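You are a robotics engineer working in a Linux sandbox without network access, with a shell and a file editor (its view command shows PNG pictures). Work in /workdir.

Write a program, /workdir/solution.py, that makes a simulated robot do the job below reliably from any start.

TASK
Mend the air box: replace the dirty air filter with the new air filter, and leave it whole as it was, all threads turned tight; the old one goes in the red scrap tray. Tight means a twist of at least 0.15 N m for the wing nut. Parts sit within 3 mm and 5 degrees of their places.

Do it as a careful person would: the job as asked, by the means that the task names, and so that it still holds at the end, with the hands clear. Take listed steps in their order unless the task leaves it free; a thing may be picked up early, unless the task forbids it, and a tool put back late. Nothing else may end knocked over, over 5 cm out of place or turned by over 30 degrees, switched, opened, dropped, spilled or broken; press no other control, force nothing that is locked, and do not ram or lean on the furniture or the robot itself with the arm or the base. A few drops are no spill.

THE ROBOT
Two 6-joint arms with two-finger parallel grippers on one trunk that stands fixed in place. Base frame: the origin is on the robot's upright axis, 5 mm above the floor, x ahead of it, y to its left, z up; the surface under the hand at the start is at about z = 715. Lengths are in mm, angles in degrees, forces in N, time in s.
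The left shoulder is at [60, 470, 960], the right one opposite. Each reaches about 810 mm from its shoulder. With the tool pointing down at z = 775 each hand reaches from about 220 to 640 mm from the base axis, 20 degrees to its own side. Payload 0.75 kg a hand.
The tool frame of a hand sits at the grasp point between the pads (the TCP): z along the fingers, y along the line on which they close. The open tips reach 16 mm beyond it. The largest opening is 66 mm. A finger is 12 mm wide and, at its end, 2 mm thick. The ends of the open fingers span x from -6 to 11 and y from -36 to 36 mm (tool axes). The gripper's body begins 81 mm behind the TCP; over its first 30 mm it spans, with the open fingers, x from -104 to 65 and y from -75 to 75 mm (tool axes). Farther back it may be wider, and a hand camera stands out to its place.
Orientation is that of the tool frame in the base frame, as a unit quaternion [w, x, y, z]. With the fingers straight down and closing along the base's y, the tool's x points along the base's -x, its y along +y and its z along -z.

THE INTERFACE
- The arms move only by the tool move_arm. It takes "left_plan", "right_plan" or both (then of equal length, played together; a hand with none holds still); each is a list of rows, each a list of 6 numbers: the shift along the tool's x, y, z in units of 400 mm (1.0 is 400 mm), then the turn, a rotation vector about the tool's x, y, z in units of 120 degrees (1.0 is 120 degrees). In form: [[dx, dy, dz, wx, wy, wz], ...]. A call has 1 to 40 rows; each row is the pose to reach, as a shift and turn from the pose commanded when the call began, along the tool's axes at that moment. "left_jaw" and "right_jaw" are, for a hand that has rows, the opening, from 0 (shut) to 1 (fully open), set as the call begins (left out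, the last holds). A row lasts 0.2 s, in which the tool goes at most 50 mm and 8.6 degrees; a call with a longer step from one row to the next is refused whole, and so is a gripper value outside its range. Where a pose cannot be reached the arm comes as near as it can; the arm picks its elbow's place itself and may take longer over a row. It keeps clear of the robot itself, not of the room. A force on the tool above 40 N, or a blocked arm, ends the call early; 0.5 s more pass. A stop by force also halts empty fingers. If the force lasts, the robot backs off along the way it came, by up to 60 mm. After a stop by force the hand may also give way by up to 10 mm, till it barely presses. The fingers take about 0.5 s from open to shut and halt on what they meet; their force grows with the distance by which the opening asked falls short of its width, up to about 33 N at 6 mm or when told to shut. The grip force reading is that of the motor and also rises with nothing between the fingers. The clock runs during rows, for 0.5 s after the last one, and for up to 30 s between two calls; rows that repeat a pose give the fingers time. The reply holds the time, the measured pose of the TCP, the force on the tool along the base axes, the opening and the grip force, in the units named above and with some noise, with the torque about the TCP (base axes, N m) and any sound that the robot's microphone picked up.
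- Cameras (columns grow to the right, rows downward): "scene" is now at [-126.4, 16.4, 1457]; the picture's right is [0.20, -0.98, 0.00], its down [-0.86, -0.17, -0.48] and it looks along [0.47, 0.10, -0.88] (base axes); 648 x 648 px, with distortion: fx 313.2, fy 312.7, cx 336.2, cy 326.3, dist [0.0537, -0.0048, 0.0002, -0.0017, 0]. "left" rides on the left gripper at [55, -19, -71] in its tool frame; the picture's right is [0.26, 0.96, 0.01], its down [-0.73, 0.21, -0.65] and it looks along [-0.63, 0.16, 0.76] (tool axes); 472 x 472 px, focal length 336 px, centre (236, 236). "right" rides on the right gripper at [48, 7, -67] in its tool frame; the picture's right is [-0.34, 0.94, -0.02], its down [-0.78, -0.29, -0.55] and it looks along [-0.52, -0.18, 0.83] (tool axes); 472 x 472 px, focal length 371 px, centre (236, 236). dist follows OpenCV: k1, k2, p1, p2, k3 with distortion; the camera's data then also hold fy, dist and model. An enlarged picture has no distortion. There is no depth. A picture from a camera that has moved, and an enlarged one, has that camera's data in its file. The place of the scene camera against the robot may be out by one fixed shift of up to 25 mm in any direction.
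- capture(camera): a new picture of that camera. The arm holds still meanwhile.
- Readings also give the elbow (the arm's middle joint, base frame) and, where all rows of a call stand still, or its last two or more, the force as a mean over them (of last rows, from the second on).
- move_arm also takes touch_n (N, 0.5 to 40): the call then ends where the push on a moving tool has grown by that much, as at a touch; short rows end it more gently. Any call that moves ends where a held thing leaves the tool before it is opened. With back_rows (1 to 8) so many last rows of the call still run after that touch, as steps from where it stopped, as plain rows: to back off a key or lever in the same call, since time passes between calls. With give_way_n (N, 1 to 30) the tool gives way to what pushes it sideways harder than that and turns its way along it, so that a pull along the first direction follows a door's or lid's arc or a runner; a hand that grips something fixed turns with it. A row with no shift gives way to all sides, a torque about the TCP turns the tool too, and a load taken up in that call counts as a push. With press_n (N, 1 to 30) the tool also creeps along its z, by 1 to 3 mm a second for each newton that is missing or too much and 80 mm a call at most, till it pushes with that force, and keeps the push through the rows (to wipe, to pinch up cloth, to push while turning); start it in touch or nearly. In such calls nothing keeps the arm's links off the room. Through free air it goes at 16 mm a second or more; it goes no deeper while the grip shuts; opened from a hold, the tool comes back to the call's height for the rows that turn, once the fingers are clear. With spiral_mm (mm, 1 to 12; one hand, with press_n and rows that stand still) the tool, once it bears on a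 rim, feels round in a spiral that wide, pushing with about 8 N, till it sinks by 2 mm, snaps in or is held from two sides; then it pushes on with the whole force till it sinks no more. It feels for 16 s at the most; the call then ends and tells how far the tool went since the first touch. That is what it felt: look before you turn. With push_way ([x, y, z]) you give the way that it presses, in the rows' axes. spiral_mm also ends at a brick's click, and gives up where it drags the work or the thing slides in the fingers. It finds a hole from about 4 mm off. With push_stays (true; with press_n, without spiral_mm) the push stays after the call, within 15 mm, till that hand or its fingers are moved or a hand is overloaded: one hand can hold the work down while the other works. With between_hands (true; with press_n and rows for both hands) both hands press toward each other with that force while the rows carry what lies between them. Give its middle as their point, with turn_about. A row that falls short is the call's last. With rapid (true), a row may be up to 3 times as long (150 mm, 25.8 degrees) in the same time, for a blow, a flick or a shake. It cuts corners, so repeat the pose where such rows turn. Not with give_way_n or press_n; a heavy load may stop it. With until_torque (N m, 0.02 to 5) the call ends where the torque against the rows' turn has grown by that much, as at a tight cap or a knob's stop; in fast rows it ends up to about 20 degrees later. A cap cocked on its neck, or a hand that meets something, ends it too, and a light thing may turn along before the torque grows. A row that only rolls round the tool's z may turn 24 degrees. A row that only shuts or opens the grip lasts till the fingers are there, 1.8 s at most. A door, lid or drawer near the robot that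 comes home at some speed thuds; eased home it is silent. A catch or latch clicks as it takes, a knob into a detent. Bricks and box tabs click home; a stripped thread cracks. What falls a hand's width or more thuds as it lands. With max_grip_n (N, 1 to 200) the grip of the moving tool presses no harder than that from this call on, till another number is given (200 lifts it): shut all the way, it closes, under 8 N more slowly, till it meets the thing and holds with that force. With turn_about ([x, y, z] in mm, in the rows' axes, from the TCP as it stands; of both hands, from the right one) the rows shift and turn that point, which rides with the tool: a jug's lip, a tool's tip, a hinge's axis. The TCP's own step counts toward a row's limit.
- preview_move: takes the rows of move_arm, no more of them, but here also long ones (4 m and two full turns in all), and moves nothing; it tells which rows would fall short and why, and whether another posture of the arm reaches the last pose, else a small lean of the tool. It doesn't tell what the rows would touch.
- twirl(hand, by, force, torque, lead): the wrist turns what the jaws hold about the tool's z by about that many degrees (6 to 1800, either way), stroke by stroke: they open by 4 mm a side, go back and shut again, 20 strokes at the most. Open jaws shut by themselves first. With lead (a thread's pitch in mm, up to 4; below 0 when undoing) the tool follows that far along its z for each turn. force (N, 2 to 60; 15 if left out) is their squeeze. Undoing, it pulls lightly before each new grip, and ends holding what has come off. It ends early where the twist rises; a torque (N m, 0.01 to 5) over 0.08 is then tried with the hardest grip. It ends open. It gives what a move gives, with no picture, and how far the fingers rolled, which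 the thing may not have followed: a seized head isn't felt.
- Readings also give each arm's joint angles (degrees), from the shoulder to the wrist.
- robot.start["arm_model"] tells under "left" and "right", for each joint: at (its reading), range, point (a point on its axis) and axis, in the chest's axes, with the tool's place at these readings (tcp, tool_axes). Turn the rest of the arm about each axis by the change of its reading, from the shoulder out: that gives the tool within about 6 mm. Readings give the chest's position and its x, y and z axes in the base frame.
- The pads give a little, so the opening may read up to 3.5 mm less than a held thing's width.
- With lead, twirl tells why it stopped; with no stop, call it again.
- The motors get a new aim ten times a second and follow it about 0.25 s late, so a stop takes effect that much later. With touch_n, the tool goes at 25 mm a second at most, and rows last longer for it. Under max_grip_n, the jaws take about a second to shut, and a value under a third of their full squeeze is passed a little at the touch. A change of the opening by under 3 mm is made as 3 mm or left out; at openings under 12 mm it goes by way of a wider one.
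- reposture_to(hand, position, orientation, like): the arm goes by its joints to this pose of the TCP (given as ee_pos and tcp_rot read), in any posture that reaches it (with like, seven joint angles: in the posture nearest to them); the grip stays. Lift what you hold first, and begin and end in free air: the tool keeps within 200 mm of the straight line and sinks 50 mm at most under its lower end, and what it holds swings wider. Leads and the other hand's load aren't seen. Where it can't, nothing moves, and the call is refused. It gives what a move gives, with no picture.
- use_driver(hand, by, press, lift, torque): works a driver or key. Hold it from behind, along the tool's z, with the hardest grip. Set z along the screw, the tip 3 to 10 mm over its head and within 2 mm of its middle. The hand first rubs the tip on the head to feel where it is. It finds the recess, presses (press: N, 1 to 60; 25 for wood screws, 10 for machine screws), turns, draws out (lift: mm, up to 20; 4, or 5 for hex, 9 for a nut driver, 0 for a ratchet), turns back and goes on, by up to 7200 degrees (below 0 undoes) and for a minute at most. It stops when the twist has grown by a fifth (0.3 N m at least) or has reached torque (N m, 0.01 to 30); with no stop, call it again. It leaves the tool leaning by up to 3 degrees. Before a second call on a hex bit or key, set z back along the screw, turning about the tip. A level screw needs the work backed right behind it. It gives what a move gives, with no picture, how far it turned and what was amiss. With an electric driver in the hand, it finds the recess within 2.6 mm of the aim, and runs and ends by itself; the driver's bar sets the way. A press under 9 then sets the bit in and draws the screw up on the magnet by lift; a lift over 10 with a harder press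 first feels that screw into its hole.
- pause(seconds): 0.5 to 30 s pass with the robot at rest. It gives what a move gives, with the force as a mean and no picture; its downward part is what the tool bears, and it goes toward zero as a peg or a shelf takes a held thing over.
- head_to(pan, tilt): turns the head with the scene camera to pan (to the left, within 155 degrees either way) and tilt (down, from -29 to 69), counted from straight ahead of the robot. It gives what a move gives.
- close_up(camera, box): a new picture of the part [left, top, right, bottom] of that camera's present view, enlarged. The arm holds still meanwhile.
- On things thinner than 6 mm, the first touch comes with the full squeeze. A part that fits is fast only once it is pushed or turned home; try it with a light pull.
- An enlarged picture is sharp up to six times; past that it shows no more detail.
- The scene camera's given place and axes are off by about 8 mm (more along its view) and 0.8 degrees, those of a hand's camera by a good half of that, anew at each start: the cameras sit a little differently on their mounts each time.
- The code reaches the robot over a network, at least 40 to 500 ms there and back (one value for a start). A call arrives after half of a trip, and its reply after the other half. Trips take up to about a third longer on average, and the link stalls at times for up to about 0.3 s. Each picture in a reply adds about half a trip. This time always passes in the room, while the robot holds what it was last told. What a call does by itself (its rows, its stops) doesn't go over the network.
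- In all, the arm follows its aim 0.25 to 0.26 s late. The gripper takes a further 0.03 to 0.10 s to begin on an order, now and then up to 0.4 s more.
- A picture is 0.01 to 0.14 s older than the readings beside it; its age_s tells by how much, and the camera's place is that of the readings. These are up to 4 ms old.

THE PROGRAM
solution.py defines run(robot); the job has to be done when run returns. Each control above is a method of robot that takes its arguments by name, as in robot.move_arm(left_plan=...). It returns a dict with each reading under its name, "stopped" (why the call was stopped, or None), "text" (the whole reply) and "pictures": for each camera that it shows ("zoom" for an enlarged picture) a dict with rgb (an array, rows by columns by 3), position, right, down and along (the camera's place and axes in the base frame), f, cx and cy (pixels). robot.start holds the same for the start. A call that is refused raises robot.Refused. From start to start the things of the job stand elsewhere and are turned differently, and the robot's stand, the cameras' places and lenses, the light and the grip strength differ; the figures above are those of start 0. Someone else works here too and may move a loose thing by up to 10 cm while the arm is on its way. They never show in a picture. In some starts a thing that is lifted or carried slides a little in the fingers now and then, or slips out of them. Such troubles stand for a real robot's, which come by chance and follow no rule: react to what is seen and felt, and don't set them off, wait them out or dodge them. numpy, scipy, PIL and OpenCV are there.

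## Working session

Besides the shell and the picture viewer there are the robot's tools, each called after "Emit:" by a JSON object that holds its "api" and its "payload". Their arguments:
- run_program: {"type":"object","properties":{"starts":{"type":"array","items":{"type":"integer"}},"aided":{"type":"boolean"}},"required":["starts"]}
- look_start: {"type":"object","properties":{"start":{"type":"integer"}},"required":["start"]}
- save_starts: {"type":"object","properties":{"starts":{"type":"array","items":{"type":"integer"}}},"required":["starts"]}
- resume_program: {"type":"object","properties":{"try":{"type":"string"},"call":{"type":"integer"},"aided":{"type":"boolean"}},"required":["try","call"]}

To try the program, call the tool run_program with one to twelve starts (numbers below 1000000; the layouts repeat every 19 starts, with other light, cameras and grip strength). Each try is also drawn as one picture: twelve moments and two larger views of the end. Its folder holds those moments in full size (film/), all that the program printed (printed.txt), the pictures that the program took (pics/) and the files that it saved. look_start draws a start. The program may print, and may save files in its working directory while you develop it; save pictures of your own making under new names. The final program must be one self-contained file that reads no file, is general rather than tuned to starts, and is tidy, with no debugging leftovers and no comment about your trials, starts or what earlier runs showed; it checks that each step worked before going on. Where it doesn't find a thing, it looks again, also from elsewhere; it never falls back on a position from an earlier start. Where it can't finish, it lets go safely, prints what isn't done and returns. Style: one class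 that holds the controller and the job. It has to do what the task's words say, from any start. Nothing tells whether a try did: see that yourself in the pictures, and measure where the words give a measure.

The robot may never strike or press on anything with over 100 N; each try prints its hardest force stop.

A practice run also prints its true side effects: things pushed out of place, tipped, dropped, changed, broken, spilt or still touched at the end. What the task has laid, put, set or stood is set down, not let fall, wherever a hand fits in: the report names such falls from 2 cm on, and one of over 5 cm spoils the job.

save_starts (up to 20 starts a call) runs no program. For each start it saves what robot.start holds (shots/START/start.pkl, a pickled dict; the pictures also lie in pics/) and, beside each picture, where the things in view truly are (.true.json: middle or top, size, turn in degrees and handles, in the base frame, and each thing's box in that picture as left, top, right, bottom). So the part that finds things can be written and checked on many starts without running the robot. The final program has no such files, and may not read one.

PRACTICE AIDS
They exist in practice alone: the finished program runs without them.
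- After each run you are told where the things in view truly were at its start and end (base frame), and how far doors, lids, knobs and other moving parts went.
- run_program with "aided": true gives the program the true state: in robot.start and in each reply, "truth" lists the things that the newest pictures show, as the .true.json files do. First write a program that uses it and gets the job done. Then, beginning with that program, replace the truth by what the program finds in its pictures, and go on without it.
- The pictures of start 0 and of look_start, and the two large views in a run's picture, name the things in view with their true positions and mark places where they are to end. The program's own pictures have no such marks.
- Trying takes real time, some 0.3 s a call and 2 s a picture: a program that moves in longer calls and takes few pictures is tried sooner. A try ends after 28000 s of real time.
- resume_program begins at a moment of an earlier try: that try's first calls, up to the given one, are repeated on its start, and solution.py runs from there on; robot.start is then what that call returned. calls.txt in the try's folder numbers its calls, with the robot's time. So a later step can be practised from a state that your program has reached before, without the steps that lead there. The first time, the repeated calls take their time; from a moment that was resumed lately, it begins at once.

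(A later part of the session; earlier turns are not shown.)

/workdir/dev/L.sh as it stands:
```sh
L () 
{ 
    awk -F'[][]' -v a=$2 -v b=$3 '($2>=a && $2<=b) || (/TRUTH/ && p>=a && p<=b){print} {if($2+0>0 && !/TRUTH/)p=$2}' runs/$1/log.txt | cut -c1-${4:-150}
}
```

```bash
cd /workdir && sed -n 790,1150p src/b_job.py; cat src/c_debug.py; cat dev/r4.py
```

```text
    def withdraw(self):
        self.move(self.tool() @ shift(z=-35), 8)

    def pick(self, item, grasp):
        width = item.widths[abs(grasp[:3, 1]).argmax()]
        self.close_in(item, grasp, width + 20 if item.model is NUT else 66)
        if not self.grip(width):
            item.where = None
            raise InterruptedError(f"the fingers missed the {item.name}")
        self.take(item)
        self.move(shift(z=18) @ self.tool(), 4)

    def set_down(self, item, goal, kind):
        """Carry the held thing to a place on the table or in the tray and stand it there."""
        middle = (goal @ item.middle)[:3, 3]
        self.travel(shift(z=20) @ self.reachable(goal @ inv(self.hold), middle), 20)
        self.sight_hold()
        if kind == "tray":
            self.check_tray()
        target = self.reachable(goal @ inv(self.hold), middle)
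        target = shift(z=corners(item.model, goal)[:, 2].min() - corners(item.model, target @ self.hold)[:, 2].min()) @ target
        self.settle(shift(z=min(45 if kind == "tray" else 25, (self.tool() - target)[2, 3])) @ target, 3)
        if self.lower(target, 16) > (23 if kind == "tray" else 11):
            self.table, item.spot = self.table & ~footprint(corners(item.model, goal)), None
            self.tray.where = None if kind == "tray" else "table"
            self.withdraw()
            raise InterruptedError(f"something lies where the {item.name} was to go")
        self.release()
        self.withdraw()
        item.spot = None
        if kind == "table":
            item.pose = level(item.pose)
            self.expect(item, 12, 0, 0.3)
        else:
            self.find(item)

    def check_tray(self):
        """Make sure that the tray has stayed where it was."""
        for view in self.views:
            pic = self.close_up(view, self.tray.pose, 150)
            hide(pic, fingers(66) + PALM + placed(self.held.model, self.hold), self.tool())
            pose, quality = match([pic], TRAY, [self.tray.pose], 30, 3, [8, 8, 0.05, 0.1, 0.1, 4])
            if quality > GOOD_FIT and apart(pose, self.tray.pose) < 22:
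                return
        self.lose(self.tray)

    def insert(self, item, seat):
        """Line the held part up with its seat and lower it; where it catches, lift it and feel around."""
        def tool_at(offset, height):
            tool = inv(self.link) @ shift(*offset, height) @ self.box.pose @ seat @ inv(self.hold)
            if tilt_of(tool @ DOWN) > item.lean + 4 or norm(turn_of(self.reachable(tool) @ inv(tool))) > 3 + height / 4:
                raise InterruptedError(f"the {item.name} sits askew in the fingers")
            return tool

        def line_up(offset, height, tolerance):
            for _ in range(4):
                self.settle(tool_at(offset, height), 0.8 * tolerance, 5)
                if not self.observe() or abs((self.tool() - tool_at(offset, height)) @ self.hold @ foot)[:2].max() < tolerance:
                    return

        foot = np.c_[item.model[0][0][:28], np.ones(28)].T
        self.link = np.eye(4)
        self.travel(tool_at((0, 0), item.catch + 22), 20)
        height = (self.tool() - tool_at((0, 0), 0))[2, 3]
        self.sight_hold()
        line_up((0, 0), height, 4)
        if self.lower(tool_at((0, 0), item.catch + 8)) > 5:
            self.box.where = None
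            raise InterruptedError(f"the {item.name} met something over its seat")
        for offset in PROBES:
            line_up(offset, item.catch + 3, 0.8)
            self.lower(tool_at(offset, 0), 1)
            before = self.hold
            self.sight_hold()
            seen = self.observe()
            if not seen:
                self.hold = min(before, self.hold, key=lambda hold: hold[2, 3])
            error = inv(self.box.pose @ seat) @ self.link @ self.tool() @ self.hold
            if max(error[2, 3], (error @ foot)[2].max() - 2) < item.catch / 2 and not (seen and norm(error[:2, 3]) > 3):
                return
            self.move(shift(z=max(item.catch + 5 - error[2, 3], 4)) @ self.tool(), 3)
        raise InterruptedError(f"the {item.name} does not go into its seat")

    def transfer(self, item, where):
        """Take a thing one leg toward a place; tells whether it is there."""
        if item.where == where:
            return True
        if where != "table":
            self.step_back()
        arm, grasp, goal, kind = self.route(item, where)
        self.use(arm)
        anchor = self.tray if kind == "tray" else self.box
        relative = inv(anchor.pose) @ goal
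        if not self.held and kind == "tray":
            self.travel(self.reachable(shift(z=130) @ goal @ grasp @ shift(x=45), goal[:3, 3]))
            self.expect(self.tray, 30, 12)
            self.tray.pose = level(shift(z=(self.box.pose - self.tray.pose)[2, 3]) @ self.tray.pose)
        if item.model is NUT and item.where == "box":
            self.unscrew(item)
            goal = self.route(item, where)[2]
        elif not self.held:
            self.pick(item, grasp)
        if kind != "box":
            self.set_down(item, anchor.pose @ relative if kind == "tray" else goal, kind)
            return item.where == where
        self.insert(item, relative)
        self.release()
        if item.model is NUT:
            self.note(self.box, shift(*(item.pose - self.link @ item.pose)[:3, 3]) @ self.box.pose)
            item.where = "box"
        else:
            item.pose = self.link @ item.pose
            self.withdraw()
            self.find(item)
        return item.where == where

    def slide_box(self, way):
        """Slide the shut box over the table by its tube; way is a shift and a turn."""
        ends = self.box.pose, nudged(self.box.pose, way)
        self.use(min(self.arms, key=lambda arm: max(self.stretch(arm, pose) for pose in ends)))
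        self.view_box()
        start = self.box.pose
        heading = np.degrees(np.arctan2(way[1], way[0])) - yaw_of(start)
        grasps = [shift(z=100) @ turn(z=heading + flip) @ DOWN @ shift(x=-PAD_CENTRE) for flip in (90, 270)]
        self.close_in(self.box, min(grasps, key=lambda grasp: abs(self.roll(start @ grasp))))
        self.jaws(0)
        goal = nudged(self.box.pose, way)
        target = goal @ inv(self.box.pose) @ level(self.tool() @ DOWN) @ DOWN
        self.move(target, 4)
        self.move(shift(*(target - self.tool())[:2, 3]) @ target, 4)
        self.note(self.box, goal)
        self.drawn += way
        self.ease()
        self.jaws(66)
        self.withdraw()
        self.view_box(span=25, spin=12)
        self.drawn += np.r_[(self.box.pose - start)[:2, 3], 0, 0, 0, yaw_of(self.box.pose @ inv(start))] - way

    # ------------------------------------------------------------ the wing nuts

    def on_nut(self, nut, grasp, way):
        """Of the two upright tool poses for a grasp of a nut, the one that leaves the wrist most roll this way."""
        poses = [level(nut.pose) @ turn(z=flip) @ grasp for flip in (0, 180)]
        return min(poses, key=lambda pose: way * self.roll(pose) + 1000 * (abs(self.roll(pose)) > ROLL_LIMIT - 10))

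    def face_nut(self, nut, grasp, way):
        """With the fingers round a nut on its stud: open, wind the wrist back, look, and get ready to grip.

        Each grip drags the loose box a little toward the hand, so the hand stays on the side that it came from.
        """
        if self.reading("opening") < WING_SPAN + 11:
            self.jaws(WING_SPAN + 14)
        self.spin(self.roll(self.on_nut(nut, grasp, way)) - self.roll(self.tool()))
        nut.pose = level(nut.pose)
        self.expect(nut, 5, 90, 0.3)
        creep = (nut.pose - self.box.pose @ nut.seat)[:2, 3]
        goal = shift(*np.clip(-0.3 * creep, -1, 1)) @ self.on_nut(nut, grasp, way)
        if abs(self.roll(goal) - self.roll(self.tool())) > 15:
            self.spin(self.roll(goal) - self.roll(self.tool()))
        self.settle(goal)

    def grip_wings(self, nut, way):
        self.face_nut(nut, WING_GRASP, way)
        return self.grip(WING_SPAN)

    def wrench(self, nut, way, strokes):
        """Inch a nut round by its body, the fingers' edges behind its wings; tells whether it got tight."""
        self.face_nut(nut, nut.grips[0] @ turn(z=22 * way) @ DOWN @ shift(x=-PAD_CENTRE), way)
        self.grip(nut.widths[1])
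        self.ease()
        twists = [0, 0]
        for _ in range(strokes):
            angle = -way * (5 if max(twists[-2:]) < TIGHT / 2 else 2.5)
            step = shift(x=PAD_CENTRE) @ turn(z=angle) @ shift(x=-PAD_CENTRE)
            if self.play([[*step[:3, 3], 0, 0, angle]]) or self.reading("opening") > nut.widths[1] + 7:
                break
            twists.append(self.reading("ft_torque")[2])
            if np.mean(twists[-3:]) > TIGHT or twists[-1] > 1.35 * TIGHT:
                return True
        return False

    def roll_left(self, way):
        return min(180, ROLL_LIMIT - way * self.roll(self.tool()))

    def centre_camera(self, nut):
        """Refine the camera's place against the roll axis from two looks at a nut, half a turn apart."""
        places = []
        for roll in (90, -90):
            self.spin(roll - self.roll(self.tool()))
            self.expect(nut, 5, 0, 0.3)
            places.append(apply(nut.pose, [0, 0, 9]))
        error = self.tool()[:3, :3].T @ (places[1] - places[0]) / 2
        self.arm.mount = shift(*np.clip(-error[:2], -2, 2)) @ self.arm.mount

    def reach_nut(self, nut):
        """Come down round a nut that is on its stud."""
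        self.use(min(self.arms, key=lambda arm: self.stretch(arm, nut.pose)))
        pic = self.view_box()
        self.sight(nut, 4, 90, 0.3, pic)
        grasp = min((self.on_nut(nut, WING_GRASP, way) for way in (1, -1)), key=lambda pose: abs(self.roll(pose)))
        self.travel(shift(z=30) @ grasp)
        self.settle(shift(z=30) @ grasp, 2)
        pic = self.expect(self.box, 6, 0)
        if not self.sight(nut, 6, 90, 0.3, pic):
            nut.where = None
            raise InterruptedError(f"the {nut.name} is not on its stud")
        self.jaws(WING_SPAN + 14)
        grasp = frame((nut.pose @ WING_GRASP)[:3, 3], grasp)
        self.settle(shift(z=18) @ grasp, 1.5)
        self.lower(grasp)
        self.settle(grasp)
        self.centre_camera(nut)

    def unscrew(self, nut):
        """Turn a nut off in half turns and lift it clear of its stud."""
        self.reach_nut(nut)
        self.wrench(nut, 1, 8)
        undone = 0
        for _ in range(30):
            if not self.grip_wings(nut, 1):
                continue
            hold, angle = inv(self.tool()) @ nut.pose, self.roll_left(1)
            self.ease()
            self.spin(angle)
            nut.pose = self.tool() @ hold
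            if not self.holds(WING_SPAN):
                continue
            undone += angle
            if undone > 360 * THREAD + 90:
                low = self.tool()
                self.move(shift(z=8) @ low, 2)
                if (self.tool() - low)[2, 3] > 4:
                    nut.pose = self.tool() @ hold
                    self.take(nut)
                    return
                self.move(low, 2)
        raise RuntimeError(f"the {nut.name} does not come off")

    def screw_on(self, nut):
        """Run a nut down that rests on its stud between the open fingers, and tighten it."""
        rises = []
        for _ in range(36):
            if not self.grip_wings(nut, -1):
                continue
            rises.append((nut.pose - self.box.pose @ nut.seat)[2, 3] + THREAD)
            hold, angle = inv(self.tool()) @ nut.pose, self.roll_left(-1)
            if len(rises) < 3 or rises[-1] > rises[0] - 0.7:
                self.move(shift(z=-2) @ self.tool(), 2)
            else:
                self.ease()
            if len(rises) < 2 * THREAD - 2:
                stopped = self.spin(-angle, 15, until_torque=0.15)
            else:
                stopped = any(self.spin(-angle / 2, 3, until_torque=0.1) for _ in range(2))
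            nut.pose = self.tool() @ hold
            if (stopped or not self.holds(WING_SPAN)) and self.wrench(nut, -1, 26):
                break
        else:
            nut.where = None
            raise InterruptedError(f"the {nut.name} does not get tight")
        self.jaws(WING_SPAN + 14)
        self.ease()
        self.withdraw()
        self.sight(self.box, 15)

    def fasten(self, nut):
        """Take a nut one leg toward being tight on its stud; tells whether it is."""
        if nut.where == "box":
            self.reach_nut(nut)
        if not self.transfer(nut, "box"):
            return False
        self.screw_on(nut)
        self.find(nut)
        if nut.where == "box" and (nut.pose - self.box.pose @ nut.seat)[2, 3] > 2.5 - THREAD:
            self.transfer(nut, "table")  # it has jammed before its seat
        return nut.where == "box"

    # ------------------------------------------------------------ the whole job

    def back_off(self):
        """Take empty fingers away from whatever they were at."""
        if self.arm.out and not self.held:
            self.ease()
            self.let_go()
            self.withdraw()

    def persist(self, step, *arguments):
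        """Repeat a step till it is done, starting over when a thing slips, is moved or catches."""
        troubled = False
        for _ in range(10):
            try:
                if troubled:
                    self.back_off()
                for item in self.things:
                    if item.where is None:
                        self.find(item)
                if step(*arguments):
                    return
                troubled = False
            except InterruptedError as trouble:
                print(f"Starting over, as {trouble}.")
                troubled = True
        raise RuntimeError("it failed too often")

    def draw_near(self):
        """Slide the box to where the hands can do the job; tells whether it is there."""
        start, place = self.box.pose, self.working_place()
        if apart(place, start) > 1:
            self.slide_box(np.r_[(place - start)[:3, 3], 0, 0, 0])
        return apart(place, start) <= 1

    def push_back(self):
        """Slide the box back by as much as it was drawn near; tells whether that is done."""
        if max(norm(self.drawn[:2]), abs(self.drawn[5])) > 15:
            self.slide_box(-self.drawn)
            return False
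        self.stow()
        return True

    def give_up(self):
        """Put down what is held and take the arm to its rest."""
        troubles = (InterruptedError, RuntimeError, self.robot.Refused)
        with suppress(*troubles):
            if self.held:
                self.transfer(self.held, "table")
        with suppress(*troubles):
            if self.held:
                self.lower(shift(z=(self.box.pose - self.tool() @ self.hold)[2, 3]) @ self.tool())
                self.release()
                self.withdraw()
        with suppress(*troubles):
            self.back_off()
            self.stow()

    def run(self):
        steps = [("find the things", self.survey),
                 ("bring the box within reach", self.draw_near),
                 *((f"take off the {part.name}", self.transfer, part, "table") for part in (*self.nuts, self.cover)),
                 ("put the dirty filter in the scrap tray", self.transfer, self.old, "tray"),
                 *((f"fit the {part.name}", self.transfer, part, "box") for part in (self.new, self.cover)),
                 *((f"tighten the {nut.name}", self.fasten, nut) for nut in self.nuts),
                 ("leave the box where it stood", self.push_back)]
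        for index, (_, *step) in enumerate(steps):
            try:
                self.persist(*step)
            except (RuntimeError, self.robot.Refused) as trouble:
                self.give_up()
                print(f"Stopped, as {trouble}. Not done: {'; '.join(step[0] for step in steps[index:])}.")
                return
        print("The new filter is in, the box is shut and tight, and the dirty filter is in the scrap tray.")


def run(robot):
    AirBoxRepair(robot).run()


# ======================= DEBUG =======================
import pickle as _pk, traceback as _tb, time as _time, sys as _sys
np.set_printoptions(precision=1,suppress=True,linewidth=220)
_LOG=open('log.txt','w'); _J=[None]; _N=[0]; _C=[0]; _REC=[]; _P=[0]
def log(*a): print(f'[{_C[0]}]',*[('['+' '.join('%g'%(round(v,1)+0) for v in x)+']') if isinstance(x,np.ndarray) and x.ndim==1 else x for x in a],file=_LOG,flush=True)
def v6(T): return np.r_[T[:3,3],turn_of(T)]
def v4(T): return np.r_[T[:3,3],yaw_of(T),tilt_of(T)]
_picture=picture
def picture(data,*a):
    p=_picture(data,*a); p.rgb=data['rgb']; p.call=_C[0]; p.idx=_P[0]; _P[0]+=1; return p
_match=match
def match(pics,model,guesses,*a):
    t=_time.process_time(); T,q=_match(pics,model,guesses,*a); f=_sys._getframe(1)
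    if f.f_code.co_name.startswith('<'): f=f.f_back
    it=f.f_locals.get('item') or _J[0].held
    tag=f.f_code.co_name+'_'+(it.name.replace(' ','').replace('wing','')[:8] if it else '')
    _shot(pics,model,T,q,tag,guesses[0],_time.process_time()-t); return T,q
_fit=fit
def fit(pics,model,guess,*a):
    T,q=_fit(pics,model,guess,*a); f=_sys._getframe(1)
    if f.f_code.co_name.startswith('watch'): _shot(pics,model,T,q,'wfit_'+('stud' if len(model)==2 else 'nut' if model is NUT else 'box'),guess)
    return T,q
def _shot(pics,model,T,q,tag,g,t=0):
    ims=[]
    for pic in pics:
        im=(255*(pic.rgb[...,::-1]/255.)**.65).astype(np.uint8); im[pic.clear<.5,2]=70; k=708/len(im); im=cv2.resize(im,(708,708),interpolation=cv2.INTER_CUBIC)
        for u in (traced(pic,model,T)[1]+.5)*k-.5:
            if abs(u).max()<5000: cv2.circle(im,tuple(np.round(u*16).astype(int)),16,(0,255,0),-1,cv2.LINE_AA,4)
        ims.append(im)
    cv2.imwrite(f'{_N[0]:03d}_{tag}.jpg',np.hstack(ims)); log(f'  #{_N[0]} {tag} {"".join(p.camera[0] for p in pics)} q {q:.2f}',v4(T),'chg',np.r_[(T-g)[:3,3],turn_of(T@inv(g))],'%.0fs'%t if t>3 else '')
    _REC.append(dict(n=_N[0],tag=tag,T=T,g=g,q=q,model=model,tool=_J[0].tool(),opening=_J[0].reading('opening'),truth=_J[0].state.get('truth'),box=_J[0].box.pose,pics=[dict(call=pic.call,idx=pic.idx,cam=pic.pose,f=pic.focal,c=pic.centre,clear=np.packbits(pic.clear>.5)) for pic in pics])); _N[0]+=1
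def _strip(p):
    if p is None: return None
    w=SimpleNamespace(**{k:v for k,v in vars(p.whole).items() if k not in ('planes','colours','rgb','whole')}); w.clear=np.float16(w.clear); w.whole=w
    return moved(w,p.fix)
def _light(s):
    arms=[SimpleNamespace(**{**vars(a),'view':_strip(a.view)}) for a in s.arms]
    return dict(arms=arms,arm=arms[s.arm.name=='right'],overview=_strip(s.overview),views=[_strip(v) for v in s.views])
def _wrap(name,after=None):
    f=getattr(AirBoxRepair,name)
    def g(self,*a,**k):
        d=[getattr(x,'name',x) for x in a if not isinstance(x,np.ndarray) and not hasattr(x,'planes') and not callable(x)]
        if after is None: log(name,*d,self.arm.name,'t',self.state['time'])
        if name in ('persist','insert','set_down','screw_on','find') and after is None: _pk.dump({k:v for k,v in vars(self).items() if k not in ('robot','state')}|_light(self),open(f'state_{_C[0]}.pk','wb'))
        try: r=f(self,*a,**k)
        except Exception as e:
            if name in ('transfer','screw_on','slide_box','find','survey') and after is None: log('!!',name,repr(e),'\n      TRUTH',_tr(self,'filter','nut','cover','black air','scrap tray'))
            raise
        if after: 
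            t=after(self,r,*a)
            if t is not None: log('  '+name,*t)
        return r
    setattr(AirBoxRepair,name,g)
def _tr(s,*names): return [(t['name'],t['centre'],t['yaw'],t['tilt']) for t in s.state.get('truth',[]) if any(n in t['name'] for n in names)]
for _n in 'persist screw_on slide_box transfer find calibrate unscrew insert set_down check_seated close_in wrench fasten'.split():
    if hasattr(AirBoxRepair,_n): _wrap(_n)
_wrap('route',lambda s,r,*a:(a[0].name,r[0].name,'lean %.0f'%tilt_of(r[1]@DOWN),v4(r[2]),r[3]) if _sys._getframe(2).f_code.co_name!='reserve_spots' else None)
_wrap('working_place',lambda s,r:(v4(s.box.pose),v4(r),[None if p.spot is None else v4(p.spot)[[0,1,3]] for p in s.parts]))
_wrap('lower',lambda s,r,*a:('%.1f'%r,'xy',(s.tool()-a[0])[:2,3],s.reading('wrist_force')) if len(a)>1 or r>3 else None)
_wrap('grip',lambda s,r,*a:(s.reading('opening'),s.reading('finger_force'),s.tool()[:3,3]) if a[0]!=30 or not r else None)
_wrap('play',lambda s,r,*a:('W o',s.reading('opening'),'T',s.reading('ft_torque')[2],'F',s.reading('wrist_force'),apply(s.tool(),[4.5,0,0])) if _sys._getframe(2).f_code.co_name=='wrench' else None)
def print(*a,**k):
    import builtins
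    if k or a==('CRASH',): builtins.print(*a,**k)
    else: log('PRINT',*a)
_wrap('sight_hold',lambda s,r,*a:(r,v6(s.hold@s.held.grips[0]@DOWN)[:3],'tilt',lean_of(s.hold@DOWN)[:2]))
def _rel(s,it):
    tr=s.state.get('truth',[]); b=[t for t in tr if t['name']=='black air box']; out=[]
    for t in tr:
        if b and it.name.split()[0].replace('first','wing').replace('second','wing') in t['name']:
            out.append(np.r_[apply(turn(z=-yaw_of(s.box.pose)-wrap(b[0]['yaw']-yaw_of(s.box.pose),180)),np.subtract(t['centre'],b[0]['centre']))+[0,0,45.6]-(it.seat@it.middle)[:3,3],wrap(t['yaw']-b[0]['yaw'],180),t['tilt']])
    return min(out,key=lambda v:norm(v[:3])) if out else ''
_wrap('observe',lambda s,r,*a:(r,v4(inv(s.box.pose@s.held.seat)@s.link@s.tool()@s.hold),'true',_rel(s,s.held),'link',(s.link@s.tool()-s.tool())[:3,3]))
_wrap('find',lambda s,r,it:(it.where,) if it.seat is None else (it.where,v4(inv(s.box.pose@it.seat)@it.pose),'true',_rel(s,it)))
_wrap('centre_camera',lambda s,r,*a:(s.arm.mount[:3,3],turn_of(s.arm.skew)))
_wrap('calibrate',lambda s,r,*a:(s.arm.mount[:3,3],turn_of(s.arm.skew)))
_wrap('spin',lambda s,r,*a:('%.0f'%a[0],'q6',s.reading('joint angles')[6],'o',s.reading('opening'),'T',s.reading('ft_torque')[2],'F',s.reading('wrist_force'),s.tool()[:3,3]) if s.reading('opening')<36 else None)
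_wrap('settle',lambda s,r,*a:('poor',v6(inv(s.reachable(a[0]))@s.tool())) if norm((inv(s.reachable(a[0]))@s.tool())[:3,3]*[1,1,.6])>(a[1] if len(a)>1 else 1) else None)
_call=AirBoxRepair.call
def _c(self,control,**k):
    r=_call(self,control,**k); _C[0]+=1
    ex=[l for l in r['text'].split('\n') if l and not l.startswith(('time','left_','right_','chest','head pan','taken','stops so far')) and 'joints allow' not in l] if control=='move_arm' else []
    if ex or r['stopped']: log('  TEXT',r['stopped'],ex)
    return r
AirBoxRepair.call=_c
_TR=[]; _move=AirBoxRepair.move
def _m(self,goal,pace=30,learn=False):
    q0=self.joints(); b=self.arm.bias.copy()
    try: _move(self,goal,pace,learn)
    finally:
        q1=self.joints(); _TR.append(dict(c=_C[0],by=_sys._getframe(1).f_code.co_name,arm=self.arm.name,q0=q0,q1=q1,qt=backward(self.arm,within_reach(self.arm,self.as_read(goal)),q1),qa=backward(self.arm,self.arm.command,q1),bias=b,F=self.reading('wrist_force'),T=self.reading('ft_torque'),J=forward(self.arm,q1)[1],miss=(self.tool()-goal)[:3,3],held=self.held and self.held.name))
AirBoxRepair.move=_m
def _restore(job,folder,n,start):
    st=_pk.load(open(f'/workdir/runs/{folder}/state_{n}.pk','rb')); vars(job).update(st)
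    for x in job.filters: x.model=FILTER
    for x in job.nuts: x.model=NUT
    for p in [job.overview]+job.views+[a.view for a in job.arms]: p.clear=p.whole.clear=np.float32(p.whole.clear)
def run(robot):
    if 'arm_model' not in robot.start or 'scene' not in robot.start.get('pictures',{}):
        st=_pk.load(open('/workdir/shots/3/start.pkl','rb')); robot.start.setdefault('arm_model',st['arm_model']); robot.start['pictures']=st['pictures']
    job=_J[0]=AirBoxRepair(robot); t=_time.time()
    try: _main(job)
    except Exception: log(''.join(l for l in _tb.format_exc().splitlines(True) if not set(l.strip())<=set('~^') and ', in g' not in l and 'r=f(self' not in l)); print('CRASH')
    finally: _pk.dump(_REC,open('rec.pk','wb')); _pk.dump(_TR,open('trace.pk','wb')); log('END real %.0f cpu %.0f'%(_time.time()-t,_time.process_time()))
def _main(job): job.run()
def _main(job):
    st=_pk.load(open('/workdir/runs/%s/state_%d.pk'%RES,'rb')); s=job
    for a,b in zip(s.arms,st['arms']): a.bias,a.skew,a.mount,a.out,a.command=b.bias,b.skew,b.mount,b.out,b.command
    for a,b in zip(s.things,st['things']): a.pose,a.where,a.spot=b.pose,b.where,b.spot
    s.table,s.tall,s.drawn=st['table'],st['tall'],st['drawn']
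    s.overview=moved(s.overlook(),st['scene_shift']); hide(s.overview.whole,DECK,inv(st['scene_shift']))
    for a in s.arms: s.arm=a; s.stow()
    s.persist(s.transfer,s.new,'box'); s.persist(s.transfer,s.cover,'box')
    for n in s.nuts: s.persist(s.transfer,n,'box'); s.withdraw(); s.find(n)
```

```bash
cd /workdir && . dev/L.sh; ls runs | tail -12; L 029_start18 1060 1125 220
```

```text
027_start17
027_start18
028_start12
028_start16
029_start0
029_start13
029_start14
029_start16
029_start17
029_start18
029_start20
029_start22
[1062]   #298 sight_airbox l q 0.82 [460.2 167.9 716.2 137.4 0.8] chg [-3.6 0.4 1.1 -0.2 0.8 -0.3] 
[1062] find first wing nut left t 1463.7
[1067]   #299 registered_ s q 0.85 [460.3 169.9 716.3 137.7 0] chg [-1.8 1.5 -0.3 0 0 0.3] 
[1068]   #300 registered_ s q 0.82 [460.2 170.1 716.4 137.8 0.1] chg [0.2 0.3 -0.3 0.1 0 0] 
[1069]   #301 registered_ l q 0.84 [467.4 174.1 711.8 139.9 1.1] chg [7.4 4 -4.8 -0.1 1.1 2.1] 
[1070]   #302 registered_ l q 0.88 [465.3 163.4 710 139.6 1.3] chg [5.3 -6.7 -6.6 -1 0.9 1.8] 
[1071]   #303 registered_ r q 0.85 [461.4 170.4 715.4 138 0.1] chg [1.4 0.3 -1.2 -0.1 0 0.2] 
[1072]   #304 registered_ r q 0.71 [460.2 170.9 716.1 137.5 0.1] chg [0.2 0.8 -0.6 -0.1 -0.1 -0.2] 
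[1075]   #305 seek_firstnut slr q 0.46 [412.3 210.8 798.1 -38.9 3.6] chg [-2.6 -1 -4.5 1.9 3 -12.2] 
[1081]   #306 seek_firstnut slr q 0.67 [454 139.3 716.9 -44.2 2.2] chg [-1 -2.4 0.3 -2.1 -0.6 -17.6] 
[1081]   find astray [-80.2 26.8 -85.7 178 2.2] true [-0.3 -0.5 -5.9 -9 0]
[1081] fasten first wing nut left t 1471.7
[1081] transfer first wing nut box left t 1471.7
[1082]   #307 registered_ s q 0.84 [459.9 169.8 716.8 137.8 0.1] chg [-0.1 -0.3 0.2 -0.1 0 0] 
[1083]   #308 registered_ s q 0.82 [460.1 170.1 716.6 137.8 0] chg [0.1 0.3 -0.1 0 0 0] 
[1084]   #309 registered_ l q 0.87 [457 173.7 719.9 137.5 0.6] chg [-3.1 3.6 3.2 0.1 0.6 -0.3] 
[1085]   #310 registered_ l q 0.87 [460.4 170.1 717.9 137.9 0.2] chg [0.3 0 1.3 -0.1 0.1 0.1] 
[1086]   #311 registered_ r q 0.84 [460.4 170.7 716.4 138.3 0.1] chg [0.4 0.6 -0.3 0.1 0.1 0.6] 
[1087]   #312 registered_ r q 0.73 [460 170.6 716.4 137.8 0] chg [0 0.5 -0.3 0 0 0] 
[1087]   route first wing nut left lean 0 [412.6 213.1 802.7 -27.2 0] box
[1088] close_in first wing nut 33.5 left t 1489.4
[1090]   TEXT stopped in row 4 (left hand): the force on the tool passed its limit at 49 N (the readings are from after the stop); the commanded pose is now the measured one ['stopped in row 4 (left hand): the force on t
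[1090] !! transfer InterruptedError('the arm was stopped: stopped in row 4 (left hand): the force on the tool passed its limit at 49 N (the readings are from after the stop); the commanded pose is now the measured one') 
      TRUTH [('black air box', [462.0, 168.0, 762.0], -42.0, 0), ('new air filter', [463.0, 167.0, 758.0], 137.0, 180), ('grey air box cover', [462.0, 169.0, 789.0], -42.0, 0), ('wing nut', [415.0, 211.0, 805.0], 129.0, 
[1090] PRINT Starting over, as the arm was stopped: stopped in row 4 (left hand): the force on the tool passed its limit at 49 N (the readings are from after the stop); the commanded pose is now the measured one.
[1093] fasten first wing nut left t 1496.8
[1093] transfer first wing nut box left t 1496.8
[1098]   #313 registered_ s q 0.84 [459.8 169.8 716.9 137.8 0.1] chg [-0.2 -0.3 0.3 -0.1 0 0] 
[1099]   #314 registered_ s q 0.82 [460 170.1 716.7 137.8 0] chg [0 0.2 0 0 0 0] 
[1100]   #315 registered_ l q 0.86 [467.9 173.9 711.3 139.9 1.2] chg [7.9 3.8 -5.3 -0.2 1.1 2.2] 
[1101]   #316 registered_ l q 0.81 [461.8 167.4 713.2 139.2 1.7] chg [1.8 -2.7 -3.5 -0.8 1.5 1.5] 
[1102]   #317 registered_ r q 0.85 [460.1 170 716.7 138.3 0.1] chg [0.1 -0.1 0 0.1 0.1 0.5] 
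[1103]   #318 registered_ r q 0.71 [459.8 169.8 716.9 137.8 0] chg [-0.3 -0.3 0.2 0 0 0.1] 
[1103]   route first wing nut left lean 0 [412.6 213.1 802.7 -27.2 0] box
[1104] close_in first wing nut 33.5 left t 1511.6
[1106]   TEXT stopped in row 4 (left hand): the force on the tool passed its limit at 71 N (the readings are from after the stop); the commanded pose is now the measured one ['stopped in row 4 (left hand): the force on t
[1106] !! transfer InterruptedError('the arm was stopped: stopped in row 4 (left hand): the force on the tool passed its limit at 71 N (the readings are from after the stop); the commanded pose is now the measured one') 
      TRUTH [('black air box', [462.0, 168.0, 762.0], -42.0, 0), ('new air filter', [463.0, 167.0, 758.0], 137.0, 180), ('grey air box cover', [462.0, 169.0, 789.0], -42.0, 0), ('wing nut', [415.0, 211.0, 805.0], 129.0, 
[1106] PRINT Starting over, as the arm was stopped: stopped in row 4 (left hand): the force on the tool passed its limit at 71 N (the readings are from after the stop); the commanded pose is now the measured one.
[1109] fasten first wing nut left t 1518.8
[1109] transfer first wing nut box left t 1518.8
[1114]   #319 registered_ s q 0.83 [459.9 169.8 716.9 137.7 0.1] chg [-0.2 -0.3 0.2 -0.1 0 0] 
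[1115]   #320 registered_ s q 0.83 [460 170.1 716.7 137.8 0] chg [0 0.2 0 0 0 0] 
[1116]   #321 registered_ l q 0.83 [468.2 173.6 711.3 140 1.1] chg [8.2 3.6 -5.4 -0.2 1 2.2] 
[1117]   #322 registered_ l q 0.86 [464.7 163.8 710.1 139.6 1.4] chg [4.7 -6.3 -6.5 -0.8 1.1 1.8] 
[1118]   #323 registered_ r q 0.85 [460.4 170.4 716.4 138.3 0.1] chg [0.4 0.4 -0.2 0.1 0.1 0.5] 
[1119]   #324 registered_ r q 0.73 [459.8 170.2 716.6 137.7 0] chg [-0.2 0.2 -0.1 0 0 -0.1] 
[1119]   route first wing nut left lean 0 [412.6 213.1 802.7 -27.2 0] box
[1120] close_in first wing nut 33.5 left t 1533.4
[1122]   TEXT stopped in row 4 (left hand): the force on the tool passed its limit at 70 N (the readings are from after the stop); the commanded pose is now the measured one ['stopped in row 4 (left hand): the force on t
[1122] !! transfer InterruptedError('the arm was stopped: stopped in row 4 (left hand): the force on the tool passed its limit at 70 N (the readings are from after the stop); the commanded pose is now the measured one') 
      TRUTH [('black air box', [462.0, 168.0, 762.0], -42.0, 0), ('new air filter', [463.0, 167.0, 758.0], 137.0, 180), ('grey air box cover', [462.0, 169.0, 789.0], -42.0, 0), ('wing nut', [415.0, 211.0, 805.0], 129.0, 
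[1122] PRINT Starting over, as the arm was stopped: stopped in row 4 (left hand): the force on the tool passed its limit at 70 N (the readings are from after the stop); the commanded pose is now the measured one.
[1125] fasten first wing nut left t 1540.6
[1125] transfer first wing nut box left t 1540.6
```

```bash
cd /workdir && . dev/L.sh; L 029_start22 1195 1260 220; cat dev/L.sh; cat dev/mont.py; cat dev/st.py
```

```text
[1199]   #305 seek_secondnu slr q 0.00 [346.1 36.6 711.6 142.5 0] chg [0 0 0 0 0 0] 
[1202]   #306 seek_secondnu slr q 0.20 [261 117.9 725 113.8 124] chg [-7.6 -1.1 13.4 -75.5 99.1 -12.9] 
[1205]   #307 seek_secondnu slr q 0.72 [373.3 145.7 713 111.4 2.5] chg [-0.2 -8.4 1.4 0.8 -2.4 -31.1] 
[1205]   find astray [51.5 -5.2 -84.6 87.3 2.5] true [-0.1 0 -5.9 -84 0]
[1205] fasten second wing nut left t 1899.0
[1205] transfer second wing nut box left t 1899.0
[1206]   #308 registered_ s q 0.85 [382.6 155.7 711.3 24.1 0.1] chg [0 0.1 -0.3 0.1 0.1 0] 
[1207]   #309 registered_ s q 0.84 [382.5 155.4 711.9 24.1 0.1] chg [0 -0.2 0.3 -0.1 0 0] 
[1208]   #310 registered_ l q 0.91 [382 156.7 712.3 24.1 0.3] chg [-0.7 1.3 0.7 0.2 0.2 0] 
[1209]   #311 registered_ l q 0.89 [382.9 155 711.9 24.1 0.1] chg [0.3 -0.4 0.3 -0.1 0 0] 
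[1210]   #312 registered_ r q 0.72 [382.1 153.4 712.5 24.3 0.2] chg [-0.5 -2 0.9 -0.2 0.1 0.2] 
[1211]   #313 registered_ r q 0.76 [382.6 155.9 711.9 24.1 0.1] chg [0 0.5 0.3 0 0.1 0.1] 
[1211]   route second wing nut left lean 0 [324.2 129.3 797.6 159.1 0] box
[1212] close_in second wing nut 33.5 left t 1926.8
[1215]   #314 sight_secondnu l q 0.00 [373.3 145.7 713 114.4 2.5] chg [0 0 0 0 0 0] 
[1215]   #315 sight_secondnu l q 0.82 [327.7 63.5 715.7 112.1 2] chg [-45.7 -82.1 2.6 0 0.5 0.6] 
[1215] !! transfer InterruptedError('the second wing nut lies otherwise than planned for') 
      TRUTH [('black air box', [383.0, 153.0, 758.0], -157.0, 0), ('new air filter', [384.0, 152.0, 755.0], -157.0, 0), ('grey air box cover', [383.0, 153.0, 786.0], -157.0, 0), ('wing nut', [442.0, 178.0, 801.0], -58.0,
[1215] PRINT Starting over, as the second wing nut lies otherwise than planned for.
[1218] fasten second wing nut left t 1936.7
[1218] transfer second wing nut box left t 1936.7
[1224]   #316 registered_ s q 0.86 [383 155.8 710.9 24.2 0.2] chg [0.3 0.4 -0.7 0.2 0.1 0.1] 
[1225]   #317 registered_ s q 0.84 [382.7 155.5 711.5 24.1 0.1] chg [0.2 -0.1 -0.1 0.1 0 -0.1] 
[1226]   #318 registered_ l q 0.91 [366.4 163.9 694.5 20.1 2.2] chg [-16.2 8.4 -17.2 2 0.8 -4] 
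[1227]   #319 registered_ l q 0.87 [384.2 151.9 708 21.1 1.2] chg [1.6 -3.6 -3.6 0 -1.2 -3] 
[1228]   #320 registered_ r q 0.71 [382.2 153.2 712.5 24.3 0.2] chg [-0.4 -2.3 0.9 -0.2 0 0.3] 
[1229]   #321 registered_ r q 0.79 [382.6 155.5 712.2 24.1 0] chg [0 0 0.6 0 0 0] 
[1229]   route second wing nut left lean 0 [324.2 129.4 797.6 159.1 0] box
[1230] close_in second wing nut 33.5 left t 1956.8
[1233]   #322 sight_secondnu l q 0.24 [330 92 716 113.5 0.3] chg [5.5 28.7 -1.1 -0.3 0.1 -1.6] 
[1233]   #323 sight_secondnu l q 0.51 [349.7 140.4 718.2 112.6 1.1] chg [25.2 77.1 1.2 -0.8 0.7 0.5] 
[1233] !! transfer InterruptedError('the second wing nut is not where it was') 
      TRUTH [('black air box', [383.0, 153.0, 758.0], -157.0, 0), ('new air filter', [384.0, 152.0, 755.0], -157.0, 0), ('grey air box cover', [383.0, 153.0, 786.0], -157.0, 0), ('wing nut', [442.0, 178.0, 801.0], -58.0,
[1233] PRINT Starting over, as the second wing nut is not where it was.
[1236] find second wing nut left t 1966.3
[1241]   #324 registered_ s q 0.85 [382.9 155.7 711.1 24.1 0.1] chg [0.3 0.2 -0.6 0.1 0.1 0.1] 
[1242]   #325 registered_ s q 0.84 [382.5 155.4 711.8 24.1 0] chg [0 -0.2 0.2 0 0 0] 
[1243]   #326 registered_ l q 0.91 [365.9 164.2 694.8 20.1 2.3] chg [-16.7 8.7 -16.8 2.1 0.8 -4] 
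[1244]   #327 registered_ l q 0.85 [384.2 151.9 708.3 21.1 1.2] chg [1.6 -3.5 -3.3 0.1 -1.2 -3] 
[1245]   #328 registered_ r q 0.73 [382.3 153.8 712.3 24.3 0.2] chg [-0.3 -1.6 0.7 -0.2 0 0.2] 
[1246]   #329 registered_ r q 0.77 [382.7 155.8 711.9 24.1 0] chg [0.1 0.4 0.2 0 0 0] 
[1249]   #330 seek_secondnu slr q 0.05 [326.1 60.2 715.5 111.5 0] chg [1.7 -3.1 -1.5 0 0 -0.6] 
[1255]   #331 seek_secondnu slr q 0.02 [345.5 39.1 712.3 112.5 1] chg [-1.5 0.8 0.7 0 -1 0.4] 
[1258]   #332 seek_secondnu slr q 0.23 [296.5 51.4 719.7 143.8 91.8] chg [2.1 -9.4 8.1 -64 66.3 14.6] 
L () 
{ 
    awk -F'[][]' -v a=$2 -v b=$3 '($2>=a && $2<=b) || (/TRUTH/ && p>=a && p<=b){print} {if($2+0>0 && !/TRUTH/)p=$2}' runs/$1/log.txt | cut -c1-${4:-150}
}
import sys,cv2,numpy as np
def mont(files,out,cols=3,size=None,labels=True):
    ims=[cv2.imread(f) if isinstance(f,str) else f for f in files]
    if size is None: size=max(i.shape[1] for i in ims)
    r=[]
    for f,i in zip(files,ims):
        s=size/max(i.shape[:2]); j=cv2.resize(i,None,fx=s,fy=s,interpolation=cv2.INTER_AREA if s<1 else cv2.INTER_CUBIC)
        c=np.zeros((size,size,3),np.uint8); c[:j.shape[0],:j.shape[1]]=j[:size,:size]
        if labels and isinstance(f,str): cv2.putText(c,'/'.join(f.split('/')[-3:])[-40:],(3,14),0,0.45,(0,255,255),1)
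        r.append(c)
    while len(r)%cols: r.append(np.zeros_like(r[0]))
    cv2.imwrite(out,np.vstack([np.hstack(r[i:i+cols]) for i in range(0,len(r),cols)]))
if __name__=='__main__':
    mont(sys.argv[4:],sys.argv[1],int(sys.argv[2]),int(sys.argv[3]))
import sys,glob,re
for d in sorted(glob.glob(f'/workdir/runs/{sys.argv[1]}_*'),key=lambda x:int(x.split('start')[-1])):
    L=open(d+'/log.txt').read().split('\n')
    print('==',d.split('/')[-1],L[-2][:60])
    oor=0;ins=[];tw=[];cur=None
    for i,l in enumerate(L):
        if '] insert' in l: cur=[l.split()[2][:3],0]; ins.append(cur)
        if re.match(r'\[\d+\] (check_seated|screw_on|!!|transfer)',l): cur=None
        if cur and '  lower' in l: cur[1]+=1
        if '] wrench' in l and ' -1 ' in l:
            t=[]
            for m in L[i+1:]:
                if re.match(r'\[\d+\] \w',m): break
                x=re.search(r'play W .* T (\S+)',m)
                if x: t.append(float(x.group(1)))
            tw.append((len(t),t[-3:]))
        if '!!' in l or 'Error' in l: print('   ',l.replace('InterruptedError','')[:130])
        if 'out of reach' in l: oor+=1
        elif 'TEXT' in l and 'torque grew' not in l and 'left the tool' not in l and 'passed its limit' not in l: print('   ',l[:130])
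    print('    ins',ins,'tw',tw,'oor',oor)
```

```bash
cd /workdir && python3 -c "
import cv2,numpy as np,glob
fs=[glob.glob('runs/029_start18/305_*')[0],glob.glob('runs/029_start18/306_*')[0],glob.glob('runs/029_start22/307_*')[0]]
cv2.imwrite('/tmp/a.png',cv2.resize(np.vstack([cv2.imread(f) for f in fs]),None,fx=.65,fy=.65,interpolation=cv2.INTER_AREA))"; . dev/L.sh; L 029_start22 1175 1198 200
```

```text
[1175]   play W o 12.0 T 0.51 F [0.9, -2.1, 0.1] [325.9 129.1 810.4]
[1179]   #297 sight_airbox l q 0.84 [386 157.9 712.9 23.8 1.4] chg [-0.6 2.9 2.6 1.2 -0.5 -1.2] 
[1179] find second wing nut left t 1888.6
[1185]   #298 registered_ s q 0.84 [382.7 155.6 711.4 24.1 0] chg [-1.9 0.7 -0.2 0 0 0.3] 
[1186]   #299 registered_ s q 0.84 [382.5 155.5 711.8 24.1 0.1] chg [-0.1 -0.1 0.2 -0.1 0 0] 
[1187]   #300 registered_ l q 0.91 [366.2 163.8 694.2 20.1 2.2] chg [-16.4 8.3 -17.4 2.1 0.8 -4] 
[1188]   #301 registered_ l q 0.86 [384.2 151.7 708 21 1.2] chg [1.6 -3.8 -3.7 0 -1.2 -3.1] 
[1189]   #302 registered_ r q 0.73 [382 153.2 712.9 24.2 0.3] chg [-0.6 -2.4 1.2 -0.3 0.1 0.1] 
[1190]   #303 registered_ r q 0.80 [382.6 155.7 712.1 24 0] chg [0 0.2 0.5 0 0 -0.1] 
[1193]   #304 seek_secondnu slr q 0.38 [320.7 127.5 790.8 136.2 0.6] chg [-5.4 -1.6 -6.8 -0.6 -0.2 -6.4] 
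```

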